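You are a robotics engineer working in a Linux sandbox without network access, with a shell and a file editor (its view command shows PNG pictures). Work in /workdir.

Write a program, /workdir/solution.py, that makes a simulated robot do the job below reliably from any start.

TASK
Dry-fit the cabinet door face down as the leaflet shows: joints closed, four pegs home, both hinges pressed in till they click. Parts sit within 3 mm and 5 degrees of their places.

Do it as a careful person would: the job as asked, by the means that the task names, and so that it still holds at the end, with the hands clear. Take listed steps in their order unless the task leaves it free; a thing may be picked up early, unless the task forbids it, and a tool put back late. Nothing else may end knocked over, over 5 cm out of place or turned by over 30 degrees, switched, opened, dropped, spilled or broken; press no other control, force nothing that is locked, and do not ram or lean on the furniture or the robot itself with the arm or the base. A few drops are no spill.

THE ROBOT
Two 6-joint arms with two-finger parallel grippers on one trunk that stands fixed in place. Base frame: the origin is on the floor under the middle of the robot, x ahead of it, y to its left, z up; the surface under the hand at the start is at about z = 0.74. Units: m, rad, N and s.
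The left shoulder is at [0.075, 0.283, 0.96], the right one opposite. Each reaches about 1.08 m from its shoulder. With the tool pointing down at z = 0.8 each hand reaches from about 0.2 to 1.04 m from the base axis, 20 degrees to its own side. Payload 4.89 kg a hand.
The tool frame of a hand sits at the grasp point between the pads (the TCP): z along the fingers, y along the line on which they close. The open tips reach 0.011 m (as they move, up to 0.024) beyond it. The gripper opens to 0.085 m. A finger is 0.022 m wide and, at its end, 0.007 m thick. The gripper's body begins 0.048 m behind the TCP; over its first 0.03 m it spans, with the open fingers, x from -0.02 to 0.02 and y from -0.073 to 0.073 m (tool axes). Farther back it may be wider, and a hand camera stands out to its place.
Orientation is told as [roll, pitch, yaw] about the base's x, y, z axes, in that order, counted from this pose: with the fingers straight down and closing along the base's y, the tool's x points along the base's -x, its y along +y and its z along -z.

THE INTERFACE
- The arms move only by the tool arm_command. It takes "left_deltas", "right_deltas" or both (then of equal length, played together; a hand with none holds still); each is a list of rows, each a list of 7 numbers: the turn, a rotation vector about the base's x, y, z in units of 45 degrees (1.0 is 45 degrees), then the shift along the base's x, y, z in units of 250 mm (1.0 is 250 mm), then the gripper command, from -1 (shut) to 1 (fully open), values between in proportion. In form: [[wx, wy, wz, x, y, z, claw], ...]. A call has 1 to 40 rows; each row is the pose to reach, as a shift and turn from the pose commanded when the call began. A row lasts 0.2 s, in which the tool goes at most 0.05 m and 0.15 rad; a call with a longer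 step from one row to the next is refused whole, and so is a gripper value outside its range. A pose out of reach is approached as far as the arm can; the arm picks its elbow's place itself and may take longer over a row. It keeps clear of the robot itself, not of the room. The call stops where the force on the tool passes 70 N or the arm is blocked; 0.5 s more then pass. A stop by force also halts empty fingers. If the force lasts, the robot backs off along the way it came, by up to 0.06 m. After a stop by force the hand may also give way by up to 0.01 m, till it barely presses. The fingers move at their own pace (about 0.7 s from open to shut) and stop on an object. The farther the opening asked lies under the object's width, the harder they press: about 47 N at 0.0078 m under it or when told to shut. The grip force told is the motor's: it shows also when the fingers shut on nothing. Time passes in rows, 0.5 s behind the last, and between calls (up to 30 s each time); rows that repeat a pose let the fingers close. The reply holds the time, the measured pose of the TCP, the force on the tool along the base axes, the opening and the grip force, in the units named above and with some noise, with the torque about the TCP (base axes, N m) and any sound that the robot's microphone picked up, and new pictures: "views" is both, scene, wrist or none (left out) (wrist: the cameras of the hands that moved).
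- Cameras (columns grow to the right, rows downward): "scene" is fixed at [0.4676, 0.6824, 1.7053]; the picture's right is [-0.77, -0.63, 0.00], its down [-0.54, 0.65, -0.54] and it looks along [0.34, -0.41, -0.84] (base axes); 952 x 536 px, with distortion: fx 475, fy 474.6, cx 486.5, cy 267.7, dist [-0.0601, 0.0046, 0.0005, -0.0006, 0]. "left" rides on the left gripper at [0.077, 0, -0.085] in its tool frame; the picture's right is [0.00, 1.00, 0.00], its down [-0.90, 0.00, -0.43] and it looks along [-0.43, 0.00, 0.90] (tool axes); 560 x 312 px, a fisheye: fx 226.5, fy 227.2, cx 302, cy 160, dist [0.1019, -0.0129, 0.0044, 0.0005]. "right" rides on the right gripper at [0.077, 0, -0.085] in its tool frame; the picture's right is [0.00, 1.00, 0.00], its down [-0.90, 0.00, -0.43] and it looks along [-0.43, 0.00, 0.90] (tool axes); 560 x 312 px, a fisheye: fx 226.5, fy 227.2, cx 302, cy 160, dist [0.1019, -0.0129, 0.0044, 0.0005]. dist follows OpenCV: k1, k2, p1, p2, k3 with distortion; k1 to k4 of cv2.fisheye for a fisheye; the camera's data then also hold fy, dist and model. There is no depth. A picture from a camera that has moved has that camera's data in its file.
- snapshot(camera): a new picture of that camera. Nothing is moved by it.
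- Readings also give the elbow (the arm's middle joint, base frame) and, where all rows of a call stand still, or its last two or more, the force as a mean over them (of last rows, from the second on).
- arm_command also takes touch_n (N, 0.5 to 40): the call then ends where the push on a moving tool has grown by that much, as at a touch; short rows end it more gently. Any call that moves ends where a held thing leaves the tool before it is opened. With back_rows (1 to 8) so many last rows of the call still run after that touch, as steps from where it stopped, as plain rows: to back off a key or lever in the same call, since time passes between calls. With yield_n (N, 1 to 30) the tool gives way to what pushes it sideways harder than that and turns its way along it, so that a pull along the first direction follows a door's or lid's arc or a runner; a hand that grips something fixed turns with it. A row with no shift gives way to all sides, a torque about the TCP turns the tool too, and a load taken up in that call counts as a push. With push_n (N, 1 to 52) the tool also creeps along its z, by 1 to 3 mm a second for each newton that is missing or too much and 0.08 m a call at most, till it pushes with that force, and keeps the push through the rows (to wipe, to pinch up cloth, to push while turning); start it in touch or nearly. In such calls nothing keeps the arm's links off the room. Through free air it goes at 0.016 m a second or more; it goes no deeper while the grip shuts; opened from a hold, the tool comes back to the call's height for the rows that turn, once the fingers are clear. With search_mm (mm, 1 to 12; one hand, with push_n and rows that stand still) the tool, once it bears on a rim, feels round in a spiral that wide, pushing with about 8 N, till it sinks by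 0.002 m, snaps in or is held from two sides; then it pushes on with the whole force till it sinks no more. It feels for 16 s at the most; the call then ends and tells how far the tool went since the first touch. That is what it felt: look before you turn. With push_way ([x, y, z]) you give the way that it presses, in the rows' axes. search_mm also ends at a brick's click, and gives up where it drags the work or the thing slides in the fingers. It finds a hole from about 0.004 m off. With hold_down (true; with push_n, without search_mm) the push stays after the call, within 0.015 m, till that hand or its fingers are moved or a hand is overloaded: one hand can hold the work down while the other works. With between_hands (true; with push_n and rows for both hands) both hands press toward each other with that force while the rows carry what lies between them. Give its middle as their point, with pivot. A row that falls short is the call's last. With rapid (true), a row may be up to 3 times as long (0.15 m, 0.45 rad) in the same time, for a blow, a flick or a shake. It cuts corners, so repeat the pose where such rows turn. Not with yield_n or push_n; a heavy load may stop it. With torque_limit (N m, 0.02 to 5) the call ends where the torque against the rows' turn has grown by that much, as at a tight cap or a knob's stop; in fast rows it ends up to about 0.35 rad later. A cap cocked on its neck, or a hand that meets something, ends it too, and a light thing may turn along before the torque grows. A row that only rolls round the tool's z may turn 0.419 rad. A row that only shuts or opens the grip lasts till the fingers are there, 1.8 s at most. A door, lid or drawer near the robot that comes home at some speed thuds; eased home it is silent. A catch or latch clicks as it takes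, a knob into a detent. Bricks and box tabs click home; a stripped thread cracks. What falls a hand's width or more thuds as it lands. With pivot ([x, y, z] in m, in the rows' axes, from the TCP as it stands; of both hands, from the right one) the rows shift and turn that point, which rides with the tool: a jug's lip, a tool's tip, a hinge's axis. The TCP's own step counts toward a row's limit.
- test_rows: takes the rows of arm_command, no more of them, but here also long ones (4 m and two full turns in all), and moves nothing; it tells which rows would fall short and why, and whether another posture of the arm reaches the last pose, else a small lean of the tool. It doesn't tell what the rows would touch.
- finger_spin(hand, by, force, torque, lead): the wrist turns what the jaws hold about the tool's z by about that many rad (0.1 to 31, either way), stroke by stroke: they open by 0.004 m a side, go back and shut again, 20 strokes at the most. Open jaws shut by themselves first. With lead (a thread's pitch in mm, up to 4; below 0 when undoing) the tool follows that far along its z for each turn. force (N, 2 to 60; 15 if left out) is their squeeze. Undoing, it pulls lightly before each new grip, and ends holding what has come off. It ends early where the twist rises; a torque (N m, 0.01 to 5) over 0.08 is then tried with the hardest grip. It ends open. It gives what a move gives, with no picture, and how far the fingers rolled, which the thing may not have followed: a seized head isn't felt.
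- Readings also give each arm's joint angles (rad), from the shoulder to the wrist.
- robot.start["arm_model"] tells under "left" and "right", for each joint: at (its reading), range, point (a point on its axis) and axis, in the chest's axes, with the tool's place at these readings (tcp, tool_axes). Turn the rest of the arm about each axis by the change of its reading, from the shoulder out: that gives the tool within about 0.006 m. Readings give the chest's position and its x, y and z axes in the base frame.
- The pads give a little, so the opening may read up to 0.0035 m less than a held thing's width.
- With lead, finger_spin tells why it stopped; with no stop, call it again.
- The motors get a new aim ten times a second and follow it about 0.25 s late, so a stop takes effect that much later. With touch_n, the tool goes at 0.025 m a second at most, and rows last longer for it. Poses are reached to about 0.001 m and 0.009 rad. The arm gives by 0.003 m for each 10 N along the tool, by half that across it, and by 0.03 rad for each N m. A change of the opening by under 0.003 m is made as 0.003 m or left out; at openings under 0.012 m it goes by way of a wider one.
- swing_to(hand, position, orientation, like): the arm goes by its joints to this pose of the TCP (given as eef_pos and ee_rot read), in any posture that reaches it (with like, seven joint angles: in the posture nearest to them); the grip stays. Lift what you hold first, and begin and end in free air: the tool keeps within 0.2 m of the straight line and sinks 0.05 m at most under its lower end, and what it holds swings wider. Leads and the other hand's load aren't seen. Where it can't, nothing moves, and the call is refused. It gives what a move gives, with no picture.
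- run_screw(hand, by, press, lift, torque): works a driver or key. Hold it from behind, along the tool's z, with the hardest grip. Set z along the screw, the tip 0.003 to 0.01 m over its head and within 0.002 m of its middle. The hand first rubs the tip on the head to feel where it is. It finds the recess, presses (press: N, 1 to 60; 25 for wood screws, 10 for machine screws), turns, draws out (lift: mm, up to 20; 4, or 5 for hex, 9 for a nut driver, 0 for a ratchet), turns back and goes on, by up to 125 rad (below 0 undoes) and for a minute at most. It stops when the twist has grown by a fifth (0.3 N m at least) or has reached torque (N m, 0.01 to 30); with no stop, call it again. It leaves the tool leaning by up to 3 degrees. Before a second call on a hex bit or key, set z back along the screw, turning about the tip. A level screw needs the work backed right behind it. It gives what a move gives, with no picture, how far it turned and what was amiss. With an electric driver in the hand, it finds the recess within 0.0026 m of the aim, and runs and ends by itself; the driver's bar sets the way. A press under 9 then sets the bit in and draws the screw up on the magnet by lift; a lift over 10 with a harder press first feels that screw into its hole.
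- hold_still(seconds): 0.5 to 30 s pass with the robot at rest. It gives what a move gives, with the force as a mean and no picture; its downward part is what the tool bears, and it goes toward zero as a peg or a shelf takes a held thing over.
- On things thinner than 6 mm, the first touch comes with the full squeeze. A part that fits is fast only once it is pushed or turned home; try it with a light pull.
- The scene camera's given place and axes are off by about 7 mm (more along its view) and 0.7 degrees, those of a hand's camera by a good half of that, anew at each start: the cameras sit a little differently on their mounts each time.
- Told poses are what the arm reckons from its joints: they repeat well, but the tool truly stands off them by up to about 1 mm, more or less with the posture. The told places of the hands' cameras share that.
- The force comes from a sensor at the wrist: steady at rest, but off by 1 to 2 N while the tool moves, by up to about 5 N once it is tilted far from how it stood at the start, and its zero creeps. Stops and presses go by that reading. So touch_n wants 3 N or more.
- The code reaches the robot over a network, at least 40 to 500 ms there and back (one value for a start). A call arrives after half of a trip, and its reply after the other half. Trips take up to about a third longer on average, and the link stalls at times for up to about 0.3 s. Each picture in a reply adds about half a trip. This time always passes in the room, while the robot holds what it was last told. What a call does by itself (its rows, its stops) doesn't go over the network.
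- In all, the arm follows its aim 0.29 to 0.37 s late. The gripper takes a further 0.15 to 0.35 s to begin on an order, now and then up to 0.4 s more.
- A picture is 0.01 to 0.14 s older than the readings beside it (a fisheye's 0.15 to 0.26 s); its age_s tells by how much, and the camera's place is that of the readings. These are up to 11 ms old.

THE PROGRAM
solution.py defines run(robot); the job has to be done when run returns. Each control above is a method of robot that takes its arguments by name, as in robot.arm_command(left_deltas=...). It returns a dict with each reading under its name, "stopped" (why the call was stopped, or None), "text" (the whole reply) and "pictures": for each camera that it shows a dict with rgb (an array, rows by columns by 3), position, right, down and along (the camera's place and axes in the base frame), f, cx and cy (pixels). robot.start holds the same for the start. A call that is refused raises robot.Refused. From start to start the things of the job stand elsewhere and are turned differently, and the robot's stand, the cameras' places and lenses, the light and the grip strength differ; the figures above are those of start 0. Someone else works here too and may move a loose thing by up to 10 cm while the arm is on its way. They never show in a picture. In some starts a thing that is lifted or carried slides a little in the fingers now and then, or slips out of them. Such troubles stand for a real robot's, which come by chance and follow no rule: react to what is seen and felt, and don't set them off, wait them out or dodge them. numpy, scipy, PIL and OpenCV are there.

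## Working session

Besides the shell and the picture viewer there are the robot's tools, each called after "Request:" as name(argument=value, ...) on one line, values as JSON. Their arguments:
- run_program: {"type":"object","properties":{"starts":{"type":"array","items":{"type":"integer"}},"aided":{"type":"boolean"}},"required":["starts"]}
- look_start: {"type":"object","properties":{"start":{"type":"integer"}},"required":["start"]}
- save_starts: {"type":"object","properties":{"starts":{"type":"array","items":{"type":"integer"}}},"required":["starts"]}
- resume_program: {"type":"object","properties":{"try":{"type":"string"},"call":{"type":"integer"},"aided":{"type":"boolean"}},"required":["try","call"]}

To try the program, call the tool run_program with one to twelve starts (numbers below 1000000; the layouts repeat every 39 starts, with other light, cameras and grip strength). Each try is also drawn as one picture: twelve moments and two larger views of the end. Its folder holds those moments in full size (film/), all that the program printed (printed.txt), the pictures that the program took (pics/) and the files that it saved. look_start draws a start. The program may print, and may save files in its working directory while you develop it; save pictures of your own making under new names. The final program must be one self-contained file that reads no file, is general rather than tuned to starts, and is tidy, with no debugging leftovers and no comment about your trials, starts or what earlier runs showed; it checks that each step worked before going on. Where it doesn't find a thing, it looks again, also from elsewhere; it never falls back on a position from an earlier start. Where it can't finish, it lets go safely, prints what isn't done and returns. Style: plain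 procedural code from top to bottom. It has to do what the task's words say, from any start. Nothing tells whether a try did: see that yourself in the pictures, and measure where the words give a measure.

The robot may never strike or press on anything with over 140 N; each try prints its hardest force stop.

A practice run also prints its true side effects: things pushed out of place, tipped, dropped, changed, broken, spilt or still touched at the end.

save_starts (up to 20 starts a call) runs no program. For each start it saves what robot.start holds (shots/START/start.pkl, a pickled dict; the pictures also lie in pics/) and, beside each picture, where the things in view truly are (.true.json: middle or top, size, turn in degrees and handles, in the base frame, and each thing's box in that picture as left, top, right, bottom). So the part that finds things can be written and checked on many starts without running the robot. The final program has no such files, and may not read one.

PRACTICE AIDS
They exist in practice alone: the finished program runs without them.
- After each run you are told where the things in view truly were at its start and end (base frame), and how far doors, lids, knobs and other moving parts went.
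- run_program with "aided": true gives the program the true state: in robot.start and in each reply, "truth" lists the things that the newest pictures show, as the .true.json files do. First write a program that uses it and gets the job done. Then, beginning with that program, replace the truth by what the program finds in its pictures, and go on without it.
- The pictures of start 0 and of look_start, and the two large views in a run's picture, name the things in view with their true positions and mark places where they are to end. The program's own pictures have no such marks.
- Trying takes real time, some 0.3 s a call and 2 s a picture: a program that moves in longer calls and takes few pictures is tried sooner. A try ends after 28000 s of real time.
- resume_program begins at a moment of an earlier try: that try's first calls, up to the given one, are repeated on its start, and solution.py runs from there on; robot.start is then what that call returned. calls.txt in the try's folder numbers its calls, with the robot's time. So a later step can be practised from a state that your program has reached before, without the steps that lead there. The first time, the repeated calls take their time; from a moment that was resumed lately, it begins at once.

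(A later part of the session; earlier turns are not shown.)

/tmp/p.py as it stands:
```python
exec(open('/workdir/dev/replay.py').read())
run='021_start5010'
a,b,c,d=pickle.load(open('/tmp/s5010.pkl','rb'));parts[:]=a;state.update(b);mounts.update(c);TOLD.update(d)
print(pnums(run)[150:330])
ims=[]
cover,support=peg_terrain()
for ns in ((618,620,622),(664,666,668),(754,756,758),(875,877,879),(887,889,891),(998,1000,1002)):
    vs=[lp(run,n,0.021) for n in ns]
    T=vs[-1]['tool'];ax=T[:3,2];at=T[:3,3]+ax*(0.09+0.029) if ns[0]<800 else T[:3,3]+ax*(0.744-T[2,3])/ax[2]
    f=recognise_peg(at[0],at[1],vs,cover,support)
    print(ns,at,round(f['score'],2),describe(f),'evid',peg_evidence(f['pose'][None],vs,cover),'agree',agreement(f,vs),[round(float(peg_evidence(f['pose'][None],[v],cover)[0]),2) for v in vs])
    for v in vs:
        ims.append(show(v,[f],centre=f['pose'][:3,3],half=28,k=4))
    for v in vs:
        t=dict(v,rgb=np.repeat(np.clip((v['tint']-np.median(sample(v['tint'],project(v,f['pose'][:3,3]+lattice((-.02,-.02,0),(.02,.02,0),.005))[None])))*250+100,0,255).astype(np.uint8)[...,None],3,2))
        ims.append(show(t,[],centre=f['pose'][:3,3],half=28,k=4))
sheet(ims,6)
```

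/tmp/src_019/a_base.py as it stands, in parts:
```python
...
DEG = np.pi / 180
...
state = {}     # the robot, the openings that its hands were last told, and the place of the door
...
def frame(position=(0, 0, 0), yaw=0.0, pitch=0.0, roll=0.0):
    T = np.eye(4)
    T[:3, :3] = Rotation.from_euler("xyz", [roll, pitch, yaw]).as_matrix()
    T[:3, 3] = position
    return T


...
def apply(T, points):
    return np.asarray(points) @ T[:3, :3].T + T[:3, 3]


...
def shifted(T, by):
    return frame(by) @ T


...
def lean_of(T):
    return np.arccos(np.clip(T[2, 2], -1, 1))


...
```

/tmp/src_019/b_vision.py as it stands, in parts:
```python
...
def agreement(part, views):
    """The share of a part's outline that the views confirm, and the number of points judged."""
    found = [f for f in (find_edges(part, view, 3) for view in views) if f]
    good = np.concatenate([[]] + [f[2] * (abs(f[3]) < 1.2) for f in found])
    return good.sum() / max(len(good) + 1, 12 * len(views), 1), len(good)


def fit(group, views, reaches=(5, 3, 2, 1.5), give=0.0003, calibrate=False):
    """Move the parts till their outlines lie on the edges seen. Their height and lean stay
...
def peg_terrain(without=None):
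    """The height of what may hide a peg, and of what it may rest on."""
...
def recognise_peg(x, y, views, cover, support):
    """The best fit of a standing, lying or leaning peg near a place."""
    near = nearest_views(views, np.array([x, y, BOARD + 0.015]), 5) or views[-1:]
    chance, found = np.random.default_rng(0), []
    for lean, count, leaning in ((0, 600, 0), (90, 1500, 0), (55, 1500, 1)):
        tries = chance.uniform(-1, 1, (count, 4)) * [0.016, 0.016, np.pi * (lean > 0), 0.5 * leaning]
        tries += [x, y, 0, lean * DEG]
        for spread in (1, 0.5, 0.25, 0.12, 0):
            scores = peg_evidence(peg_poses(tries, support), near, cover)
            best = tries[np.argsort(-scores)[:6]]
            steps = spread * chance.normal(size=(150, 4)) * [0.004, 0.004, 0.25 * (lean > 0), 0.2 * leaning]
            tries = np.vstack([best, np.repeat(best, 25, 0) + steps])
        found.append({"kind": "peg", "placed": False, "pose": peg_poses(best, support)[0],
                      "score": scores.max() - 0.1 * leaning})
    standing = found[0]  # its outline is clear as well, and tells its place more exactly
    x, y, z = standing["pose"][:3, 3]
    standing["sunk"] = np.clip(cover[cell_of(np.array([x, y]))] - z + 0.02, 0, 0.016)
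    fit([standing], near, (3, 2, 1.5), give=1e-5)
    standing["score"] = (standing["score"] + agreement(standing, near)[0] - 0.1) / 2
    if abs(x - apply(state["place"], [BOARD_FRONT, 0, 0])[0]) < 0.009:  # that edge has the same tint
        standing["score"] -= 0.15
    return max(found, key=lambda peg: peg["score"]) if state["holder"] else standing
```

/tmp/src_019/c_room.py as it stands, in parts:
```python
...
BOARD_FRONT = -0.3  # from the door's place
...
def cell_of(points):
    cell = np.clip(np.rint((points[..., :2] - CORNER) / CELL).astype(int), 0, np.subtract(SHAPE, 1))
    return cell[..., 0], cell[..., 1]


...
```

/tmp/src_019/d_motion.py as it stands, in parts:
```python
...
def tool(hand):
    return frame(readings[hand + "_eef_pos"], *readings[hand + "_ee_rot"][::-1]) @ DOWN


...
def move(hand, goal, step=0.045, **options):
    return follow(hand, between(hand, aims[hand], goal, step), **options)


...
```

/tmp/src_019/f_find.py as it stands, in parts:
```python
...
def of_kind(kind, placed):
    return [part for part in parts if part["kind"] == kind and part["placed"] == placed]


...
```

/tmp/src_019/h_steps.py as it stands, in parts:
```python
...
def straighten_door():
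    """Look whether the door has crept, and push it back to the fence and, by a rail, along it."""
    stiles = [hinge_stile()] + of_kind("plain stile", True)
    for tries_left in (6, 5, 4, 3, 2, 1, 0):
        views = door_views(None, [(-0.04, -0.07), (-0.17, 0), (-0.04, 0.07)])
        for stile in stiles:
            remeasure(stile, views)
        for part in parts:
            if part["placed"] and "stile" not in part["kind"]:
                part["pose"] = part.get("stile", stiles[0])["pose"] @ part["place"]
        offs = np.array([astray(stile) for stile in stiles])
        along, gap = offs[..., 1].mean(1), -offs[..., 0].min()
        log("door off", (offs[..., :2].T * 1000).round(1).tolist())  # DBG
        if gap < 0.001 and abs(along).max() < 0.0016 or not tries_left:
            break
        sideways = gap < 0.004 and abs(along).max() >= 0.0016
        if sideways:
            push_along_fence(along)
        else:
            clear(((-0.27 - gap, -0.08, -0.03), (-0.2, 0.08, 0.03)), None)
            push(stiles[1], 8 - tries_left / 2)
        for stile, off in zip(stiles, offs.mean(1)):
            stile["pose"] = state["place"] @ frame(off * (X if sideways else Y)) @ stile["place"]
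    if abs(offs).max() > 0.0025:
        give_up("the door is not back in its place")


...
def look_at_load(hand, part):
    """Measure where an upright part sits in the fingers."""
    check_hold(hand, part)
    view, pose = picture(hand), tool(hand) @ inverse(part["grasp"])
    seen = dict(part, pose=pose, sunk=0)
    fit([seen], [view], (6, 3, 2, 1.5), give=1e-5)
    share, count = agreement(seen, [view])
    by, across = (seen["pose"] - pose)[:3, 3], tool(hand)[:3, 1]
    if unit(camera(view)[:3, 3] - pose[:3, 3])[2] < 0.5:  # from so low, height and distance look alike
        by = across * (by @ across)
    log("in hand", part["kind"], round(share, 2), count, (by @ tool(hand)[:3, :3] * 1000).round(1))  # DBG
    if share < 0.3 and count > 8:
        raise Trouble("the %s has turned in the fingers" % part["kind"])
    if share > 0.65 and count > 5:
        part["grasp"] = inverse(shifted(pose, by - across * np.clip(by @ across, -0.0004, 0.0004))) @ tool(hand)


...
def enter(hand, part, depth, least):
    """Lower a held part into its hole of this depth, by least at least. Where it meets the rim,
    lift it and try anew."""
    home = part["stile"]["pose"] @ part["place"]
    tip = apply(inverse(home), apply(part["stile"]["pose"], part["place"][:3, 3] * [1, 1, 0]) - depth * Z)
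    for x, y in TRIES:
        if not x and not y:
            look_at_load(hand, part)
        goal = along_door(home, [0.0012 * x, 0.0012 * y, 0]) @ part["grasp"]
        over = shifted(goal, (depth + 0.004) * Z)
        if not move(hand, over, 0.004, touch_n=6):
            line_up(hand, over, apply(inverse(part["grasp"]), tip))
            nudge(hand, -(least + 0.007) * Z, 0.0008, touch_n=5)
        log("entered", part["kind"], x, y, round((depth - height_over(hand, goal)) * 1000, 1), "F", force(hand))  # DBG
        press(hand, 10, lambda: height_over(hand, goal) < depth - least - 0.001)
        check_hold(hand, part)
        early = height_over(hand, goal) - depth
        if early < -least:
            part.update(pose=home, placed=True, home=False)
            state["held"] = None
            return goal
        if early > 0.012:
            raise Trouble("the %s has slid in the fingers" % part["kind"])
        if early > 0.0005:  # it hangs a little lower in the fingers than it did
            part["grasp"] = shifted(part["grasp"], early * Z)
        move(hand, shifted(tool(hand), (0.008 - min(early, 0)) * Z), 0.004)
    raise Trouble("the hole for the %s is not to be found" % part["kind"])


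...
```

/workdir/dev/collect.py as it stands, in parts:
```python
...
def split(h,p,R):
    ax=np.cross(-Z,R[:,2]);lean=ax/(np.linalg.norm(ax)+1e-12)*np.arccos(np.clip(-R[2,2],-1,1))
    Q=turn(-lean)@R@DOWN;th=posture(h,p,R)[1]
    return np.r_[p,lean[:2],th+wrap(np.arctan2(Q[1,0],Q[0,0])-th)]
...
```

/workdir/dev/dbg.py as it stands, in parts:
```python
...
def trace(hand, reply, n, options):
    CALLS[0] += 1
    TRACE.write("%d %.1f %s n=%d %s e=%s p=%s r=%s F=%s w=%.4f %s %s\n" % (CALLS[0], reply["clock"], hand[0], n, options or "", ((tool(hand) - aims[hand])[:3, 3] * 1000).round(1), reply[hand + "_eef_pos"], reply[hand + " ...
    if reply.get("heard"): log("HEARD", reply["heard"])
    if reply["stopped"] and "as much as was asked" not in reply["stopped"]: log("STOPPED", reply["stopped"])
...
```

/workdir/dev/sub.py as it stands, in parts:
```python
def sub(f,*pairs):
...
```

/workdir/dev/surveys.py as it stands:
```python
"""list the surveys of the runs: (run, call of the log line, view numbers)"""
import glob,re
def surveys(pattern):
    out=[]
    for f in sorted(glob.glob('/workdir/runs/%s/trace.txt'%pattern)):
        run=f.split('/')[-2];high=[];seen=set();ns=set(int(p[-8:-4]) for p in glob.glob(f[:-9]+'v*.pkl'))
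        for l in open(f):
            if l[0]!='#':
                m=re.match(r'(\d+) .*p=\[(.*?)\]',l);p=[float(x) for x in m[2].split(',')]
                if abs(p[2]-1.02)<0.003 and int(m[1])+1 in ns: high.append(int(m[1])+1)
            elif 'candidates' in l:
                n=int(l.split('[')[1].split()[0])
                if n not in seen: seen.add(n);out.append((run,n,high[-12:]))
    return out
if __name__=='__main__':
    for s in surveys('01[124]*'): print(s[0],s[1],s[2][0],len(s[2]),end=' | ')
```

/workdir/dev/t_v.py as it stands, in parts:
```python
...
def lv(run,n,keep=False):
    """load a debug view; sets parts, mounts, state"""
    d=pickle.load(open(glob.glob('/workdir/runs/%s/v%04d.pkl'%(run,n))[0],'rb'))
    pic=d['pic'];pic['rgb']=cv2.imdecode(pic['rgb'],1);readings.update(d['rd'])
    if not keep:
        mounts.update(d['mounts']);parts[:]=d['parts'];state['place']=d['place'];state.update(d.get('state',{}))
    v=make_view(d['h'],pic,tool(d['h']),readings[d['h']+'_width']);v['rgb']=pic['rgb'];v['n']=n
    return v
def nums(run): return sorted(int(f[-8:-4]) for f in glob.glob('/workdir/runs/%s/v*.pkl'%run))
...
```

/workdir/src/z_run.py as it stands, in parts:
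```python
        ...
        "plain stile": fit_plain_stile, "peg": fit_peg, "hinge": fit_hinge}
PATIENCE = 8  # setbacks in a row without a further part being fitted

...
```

View /tmp/a.png

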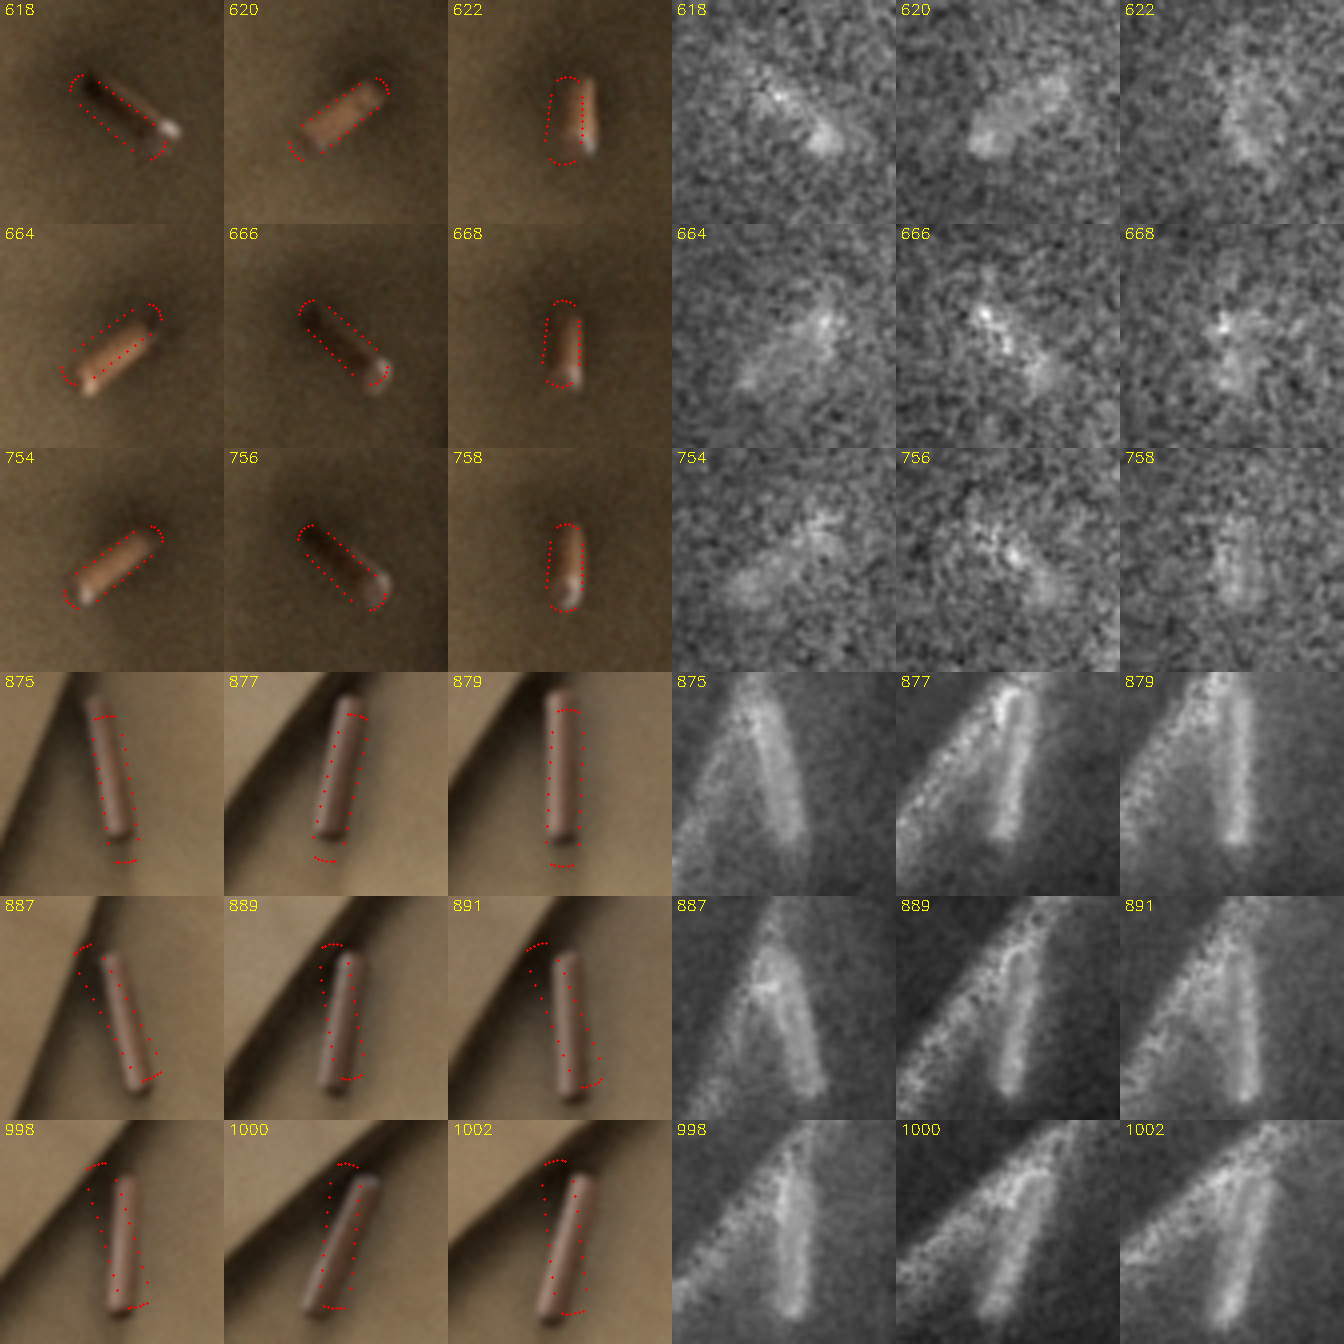

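```bash
cd /workdir; cat dev/t_peg.py | head -50; python3 - <<'E'
exec(open('/workdir/dev/sub.py').read())
sub('b_vision.py',
('''    standing = found[0]  # its outline is clear as well, and tells its place more exactly
    x, y, z = standing["pose"][:3, 3]
    standing["sunk"] = np.clip(cover[cell_of(np.array([x, y]))] - z + 0.02, 0, 0.016)
    fit([standing], near, (3, 2, 1.5), give=1e-5)
    standing["score"] = (standing["score"] + agreement(standing, near)[0] - 0.1) / 2
    if abs(x - apply(state["place"], [BOARD_FRONT, 0, 0])[0]) < 0.009:  # that edge has the same tint
        standing["score"] -= 0.15
''',
'''    standing = found[0]  # its outline is clear as well, and tells its place more exactly
    at = standing["pose"][:3, 3]
    standing["sunk"] = np.clip(cover[cell_of(at)] - at[2] + 0.02, 0, 0.016)
    starts = [at] + [[x, y, at[2]]] * int(np.hypot(x - at[0], y - at[1]) < 0.005)
    fits = [dict(standing, pose=frame(start)) for start in starts]
    for peg in fits:
        fit([peg], near, (3, 2, 1.5), give=1e-5)
    shares = [agreement(peg, near)[0] for peg in fits]
    standing.update(pose=fits[np.argmax(shares)]["pose"], score=(standing["score"] + max(shares) - 0.1) / 2)
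    if abs(at[0] - apply(state["place"], [BOARD_FRONT, 0, 0])[0]) < 0.009:  # that edge has the same tint
        standing["score"] -= 0.15
'''))
sub('h_steps.py',
('    if abs(offs).max() > 0.0025:\n','    if max(gap, *abs(along)) > 0.0025:\n'),
('    if share > 0.65 and count > 5:\n','    if share > min(0.65, 0.07 * count) and count > 5:\n'),
('        move(hand, shifted(tool(hand), (0.008 - min(early, 0)) * Z), 0.004)\n',
 '        lift = 0.02 - min(early, 0)  # enough for the part to stand clear of its hole in a picture\n        move(hand, shifted(tool(hand), lift * Z), 0.004)\n'))
sub('z_run.py',('PATIENCE = 8 ','PATIENCE = 12 '))
E
python3 /tmp/p.py | tail -6
```

```text
exec(open('/workdir/dev/t_v.py').read())
import time
sys.path.insert(0,'/workdir/dev')
from surveys import surveys
first=sys.argv[1]=='first'
for run,n,ns in surveys('01[1234]*'):
    if first:
        if n!=48 or int(run.split('start')[1])%int(sys.argv[2])!=int(sys.argv[3]): continue
    elif '%s:%d'%(run[-3:].lstrip('t'),n) not in sys.argv[1:]: continue
    t0=time.time()
    if first:
        k=[k for k in nums(run) if k>48][0];lv(run,k);vs=[lv(run,k,True) for k in ns];truth=[p['pose'] for p in parts if p['kind']=='peg'];state['holder']=[]
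    else: vs=[lv(run,k) for k in ns];truth=[]
    parts[:]=[p for p in parts if p['placed'] or p['kind']!='peg']
    cover,support=peg_terrain()
    c=[T[:3,3] for T in peg_seats()]+[p for p in spot_pegs(vs) if 0.7<support[cell_of(p)]<BOARD+0.022][:25]
    res=[(recognise_peg(p[0],p[1],vs,cover,support),k) for k,p in enumerate(c)]
    keep=[]
    for r,k in sorted(res,key=lambda r:-r[0]['score']):
        if all(np.linalg.norm(r['pose'][:3,3]-q['pose'][:3,3])>0.01 for q,_ in keep): keep.append((r,k))
    m=4-len(of_kind('peg',True))
    if first: print(run[-3:],' | '.join('%.2f,%.2f %.1f'%(*r.get('both',(r['score'],-1)),1000*min(np.linalg.norm((r['pose']-T)[:3,3]) for T in truth)) for r,k in keep[:4][-2:]+keep[4:6]),'%.0fs'%(time.time()-t0),flush=True)
    else: print(run[-3:],n,'loose',m,' | '.join('%.2f%s (%.3f %.3f %.3f) %.0f'%(r['score'],'s'*bool(r.get('sunk')),*r['pose'][:3,3],lean_of(r['pose'])/DEG)+(' ||' if i==m-1 else '') for i,(r,k) in enumerate(keep[:m+1])),flush=True)
(618, 620, 622) [ 0.7201 -0.0745  0.7691] 0.5 peg [ 0.7202 -0.0744  0.769 ] yaw -0.1 lean 0.0 evid [0.2444] agree (np.float64(0.6748533089371288), 84) [0.43, 0.04, 0.22]
(664, 666, 668) [ 0.7197 -0.0738  0.7695] 0.49 peg [ 0.721  -0.0748  0.769 ] yaw -0.1 lean 0.0 evid [0.2927] agree (np.float64(0.6540825328406166), 84) [0.09, 0.27, 0.36]
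(754, 756, 758) [ 0.7201 -0.074   0.7697] 0.48 peg [ 0.7211 -0.0745  0.769 ] yaw -1.6 lean 0.0 evid [0.2516] agree (np.float64(0.7379403595100431), 84) [0.16, 0.09, 0.32]
(875, 877, 879) [ 0.7843 -0.3305  0.744 ] 0.52 peg [ 0.7796 -0.334   0.744 ] yaw 27.2 lean 90.0 evid [0.5183] agree (np.float64(0.5706160305615734), 84) [0.29, 0.46, 0.42]
(887, 889, 891) [ 0.7773 -0.3359  0.744 ] 0.43 peg [ 0.7865 -0.3269  0.744 ] yaw 48.2 lean 90.0 evid [0.426] agree (np.float64(0.380272817085771), 84) [0.47, 0.24, 0.19]
(998, 1000, 1002) [ 0.7849 -0.3302  0.744 ] 0.47 peg [ 0.7858 -0.3271  0.744 ] yaw 50.3 lean 90.0 evid [0.4665] agree (np.float64(0.3931238261215827), 84) [0.34, 0.35, 0.31]
```

```bash
cd /workdir; export OMP_NUM_THREADS=1 OPENBLAS_NUM_THREADS=1; cat > /tmp/r.py <<'E'
exec(open('/workdir/dev/t_v.py').read())
import re
D=[]
for f in sorted(glob.glob('/workdir/runs/0%s_start*/trace.txt'%sys.argv[1])):
    run=f.split('/')[3];al=nums(run)
    for l in open(f):
        m=re.search(r'\[(\d+) .*confirm peg (\S+) peg \[(.*?)\] yaw \S+ lean (\S+)',l)
        if not m: continue
        n=int(m[1]);old=np.array(m[3].split(),float)
        ns=[k for k in al if n-6<k<=n][-3:]
        vs=[lv(run,k) for k in ns]
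        peg=min(of_kind('peg',False),key=lambda p:np.linalg.norm(p['pose'][:3,3]-old))
        r=recognise_peg(*peg['pose'][:2,3],vs,*peg_terrain(peg))
        d=np.linalg.norm(r['pose'][:3,3]-old)*1000;D.append((float(m[2]),r['score'],d))
        if d>0.6 or r['score']<0.55: print(run,n,len(ns),m[2],'%.2f'%r['score'],'lean',m[4],'%.0f'%(lean_of(r['pose'])/DEG),'moved %.1f'%d)
D=np.array(D);print(len(D),'mean old/new',D[:,:2].mean(0),'min',D[:,:2].min(0),'median shift',np.median(D[:,2]))
E
(python3 /tmp/r.py 19 > /tmp/r19.txt 2>&1 &); python3 /tmp/r.py 20; sleep 5; cat /tmp/r19.txt; sed -i "s/surveys('01\[1234\]\*')/surveys('0[12][0469]*')/" dev/t_peg.py; (timeout 400 python3 dev/t_peg.py first 4 0 > /tmp/f0.txt 2>&1 &) ; timeout 400 python3 dev/t_peg.py first 4 1; sleep 10; cat /tmp/f0.txt
```

```text
57 mean old/new [0.7784 0.7817] min [0.57   0.5715] median shift 0.04187753136262966
55 mean old/new [0.7953 0.7964] min [0.64   0.6435] median shift 0.039062071427973646
101 0.79,-1.00 0.0 | 0.72,-1.00 0.1 | 0.36,-1.00 670.3 | 0.24,-1.00 194.8 7s
105 0.70,-1.00 0.1 | 0.61,-1.00 0.0 | 0.39,-1.00 247.0 | 0.37,-1.00 340.0 7s
109 0.64,-1.00 0.2 | 0.60,-1.00 0.1 | 0.37,-1.00 566.9 | 0.34,-1.00 487.4 8s
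169 0.67,-1.00 0.0 | 0.63,-1.00 0.0 | 0.34,-1.00 306.0 | 0.33,-1.00 421.5 8s
173 0.70,-1.00 0.0 | 0.69,-1.00 0.0 | 0.36,-1.00 444.5 | 0.34,-1.00 174.8 8s
177 0.73,-1.00 0.0 | 0.71,-1.00 0.0 | 0.40,-1.00 302.9 | 0.37,-1.00 553.8 8s
181 0.64,-1.00 0.0 | 0.63,-1.00 0.1 | 0.57,-1.00 464.1 | 0.41,-1.00 142.5 7s
185 0.68,-1.00 0.0 | 0.64,-1.00 0.0 | 0.42,-1.00 614.3 | 0.40,-1.00 564.8 7s
189 0.72,-1.00 0.0 | 0.69,-1.00 0.0 | 0.41,-1.00 453.3 | 0.35,-1.00 325.6 7s
193 0.68,-1.00 0.0 | 0.63,-1.00 0.0 | 0.32,-1.00 668.7 | 0.31,-1.00 642.9 7s
197 0.71,-1.00 0.0 | 0.62,-1.00 0.0 | 0.40,-1.00 639.7 | 0.34,-1.00 497.1 7s
201 0.60,-1.00 0.0 | 0.57,-1.00 0.0 | 0.46,-1.00 481.2 | 0.33,-1.00 429.4 7s
100 0.74,-1.00 0.1 | 0.72,-1.00 0.1 | 0.41,-1.00 354.5 | 0.41,-1.00 368.8 8s
104 0.74,-1.00 0.0 | 0.73,-1.00 0.0 | 0.47,-1.00 301.2 | 0.47,-1.00 580.7 7s
108 0.64,-1.00 0.1 | 0.61,-1.00 0.1 | 0.46,-1.00 629.1 | 0.44,-1.00 603.3 8s
168 0.74,-1.00 0.0 | 0.68,-1.00 0.0 | 0.31,-1.00 247.0 | 0.29,-1.00 298.7 8s
172 0.73,-1.00 0.0 | 0.69,-1.00 0.0 | 0.32,-1.00 559.9 | 0.31,-1.00 508.8 8s
176 0.73,-1.00 0.0 | 0.71,-1.00 0.0 | 0.37,-1.00 569.0 | 0.29,-1.00 406.7 7s
180 0.70,-1.00 0.0 | 0.65,-1.00 0.0 | 0.43,-1.00 565.7 | 0.38,-1.00 641.9 7s
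184 0.64,-1.00 0.0 | 0.61,-1.00 0.0 | 0.37,-1.00 639.1 | 0.30,-1.00 552.4 7s
188 0.69,-1.00 0.0 | 0.66,-1.00 0.0 | 0.34,-1.00 528.0 | 0.33,-1.00 458.0 6s
192 0.73,-1.00 0.0 | 0.72,-1.00 0.0 | 0.33,-1.00 346.4 | 0.31,-1.00 251.1 6s
196 0.71,-1.00 0.0 | 0.68,-1.00 0.1 | 0.36,-1.00 399.1 | 0.31,-1.00 563.2 6s
200 0.79,-1.00 0.0 | 0.74,-1.00 0.0 | 0.39,-1.00 571.1 | 0.36,-1.00 494.3 7s
```

```bash
cd /workdir; export OMP_NUM_THREADS=1 OPENBLAS_NUM_THREADS=1; cat build.py; wc -l src/*.py; python3 build.py final; diff /tmp/final_021.py solution.py; awk 'length>120' solution.py | wc -l; grep -n -i "DBG\|trace\|log(" solution.py | head
```

```text
"""python3 build.py [final | CHECKPOINT.pkl]"""
import glob,sys,base64,os
src="".join(open(f).read() for f in sorted(glob.glob('/workdir/src/[a-z]_*.py')))
arg=sys.argv[1] if len(sys.argv)>1 else ''
if arg=='final':
    src="".join(l for l in src.splitlines(True) if not l.rstrip().endswith('# DBG'))
else:
    src+=open('/workdir/dev/dbg.py').read()+"RESUME = %r\nMAX_TROUBLES = %s\nSLIP = %s\n"%(base64.b64encode(open(arg,"rb").read()) if arg else None,os.environ.get("MT",3),os.environ.get("SLIP",0))
open('/workdir/solution.py','w').write(src);compile(src,'s','exec');print(len(src.splitlines()),'lines')
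  118 src/a_base.py
  537 src/b_vision.py
  101 src/c_room.py
  144 src/d_motion.py
  121 src/e_plan.py
  225 src/f_find.py
  144 src/g_handle.py
  426 src/h_steps.py
   60 src/z_run.py
 1876 total
1843 lines
645,649c645,653
<     x, y, z = standing["pose"][:3, 3]
<     standing["sunk"] = np.clip(cover[cell_of(np.array([x, y]))] - z + 0.02, 0, 0.016)
<     fit([standing], near, (3, 2, 1.5), give=1e-5)
<     standing["score"] = (standing["score"] + agreement(standing, near)[0] - 0.1) / 2
<     if abs(x - apply(state["place"], [BOARD_FRONT, 0, 0])[0]) < 0.009:  # that edge has the same tint
---
>     at = standing["pose"][:3, 3]
>     standing["sunk"] = np.clip(cover[cell_of(at)] - at[2] + 0.02, 0, 0.016)
>     starts = [at] + [[x, y, at[2]]] * int(np.hypot(x - at[0], y - at[1]) < 0.005)
>     fits = [dict(standing, pose=frame(start)) for start in starts]
>     for peg in fits:
>         fit([peg], near, (3, 2, 1.5), give=1e-5)
>     shares = [agreement(peg, near)[0] for peg in fits]
>     standing.update(pose=fits[np.argmax(shares)]["pose"], score=(standing["score"] + max(shares) - 0.1) / 2)
>     if abs(at[0] - apply(state["place"], [BOARD_FRONT, 0, 0])[0]) < 0.009:  # that edge has the same tint
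1632c1636
<     if abs(offs).max() > 0.0025:
---
>     if max(gap, *abs(along)) > 0.0025:
1670c1674
<     if share > 0.65 and count > 5:
---
>     if share > min(0.65, 0.07 * count) and count > 5:
1702c1706,1707
<         move(hand, shifted(tool(hand), (0.008 - min(early, 0)) * Z), 0.004)
---
>         lift = 0.02 - min(early, 0)  # enough for the part to stand clear of its hole in a picture
>         move(hand, shifted(tool(hand), lift * Z), 0.004)
1792c1797
< PATIENCE = 8  # setbacks in a row without a further part being fitted
---
> PATIENCE = 12  # setbacks in a row without a further part being fitted
0
194:    return np.log(np.maximum(rgb, 0) + 8) @ np.float32([1.9, -4.1, 1.9])
443:    images = np.log(rgb.mean(2)), np.log(rgb[..., 2] / rgb[..., 0])
548:            dark = [np.log(sample(view["image"], p).mean((1, 2)).min() + 8) for p in pixels]
563:            light = np.log(sample(view["image"], pixels, cv2.INTER_CUBIC)[:, seen].mean((1, 2)) + 8)
```

```bash
cd /workdir; export OMP_NUM_THREADS=1 OPENBLAS_NUM_THREADS=1; MT=14 python3 build.py; timeout 540 python3 dev/mock.py 25 2>&1 | tail -15; python3 build.py final; cp solution.py /tmp/final_022.py
```

```text
1925 lines
    take peg [ 0.9   -0.16   0.769] yaw -0.0 lean 0.0 right cost 3.1 tool [ 0.897 -0.16   0.8  ] [  0. -10.   0.] -> [ 0.701 -0.139  0.8  ] [  0. -10. -30.] False
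    take hinge [0.934 0.395 0.761] yaw 92.7 lean 104.0 left cost 10.0 tool [0.934 0.39  0.784] [ 1. -0. 93.] -> [0.718 0.46  0.784] [-10.   0. -30.] False
25 takes 19 maxcost 10.0 calls 359 rows 2737 pics 104 cpu 68
1843 lines
```

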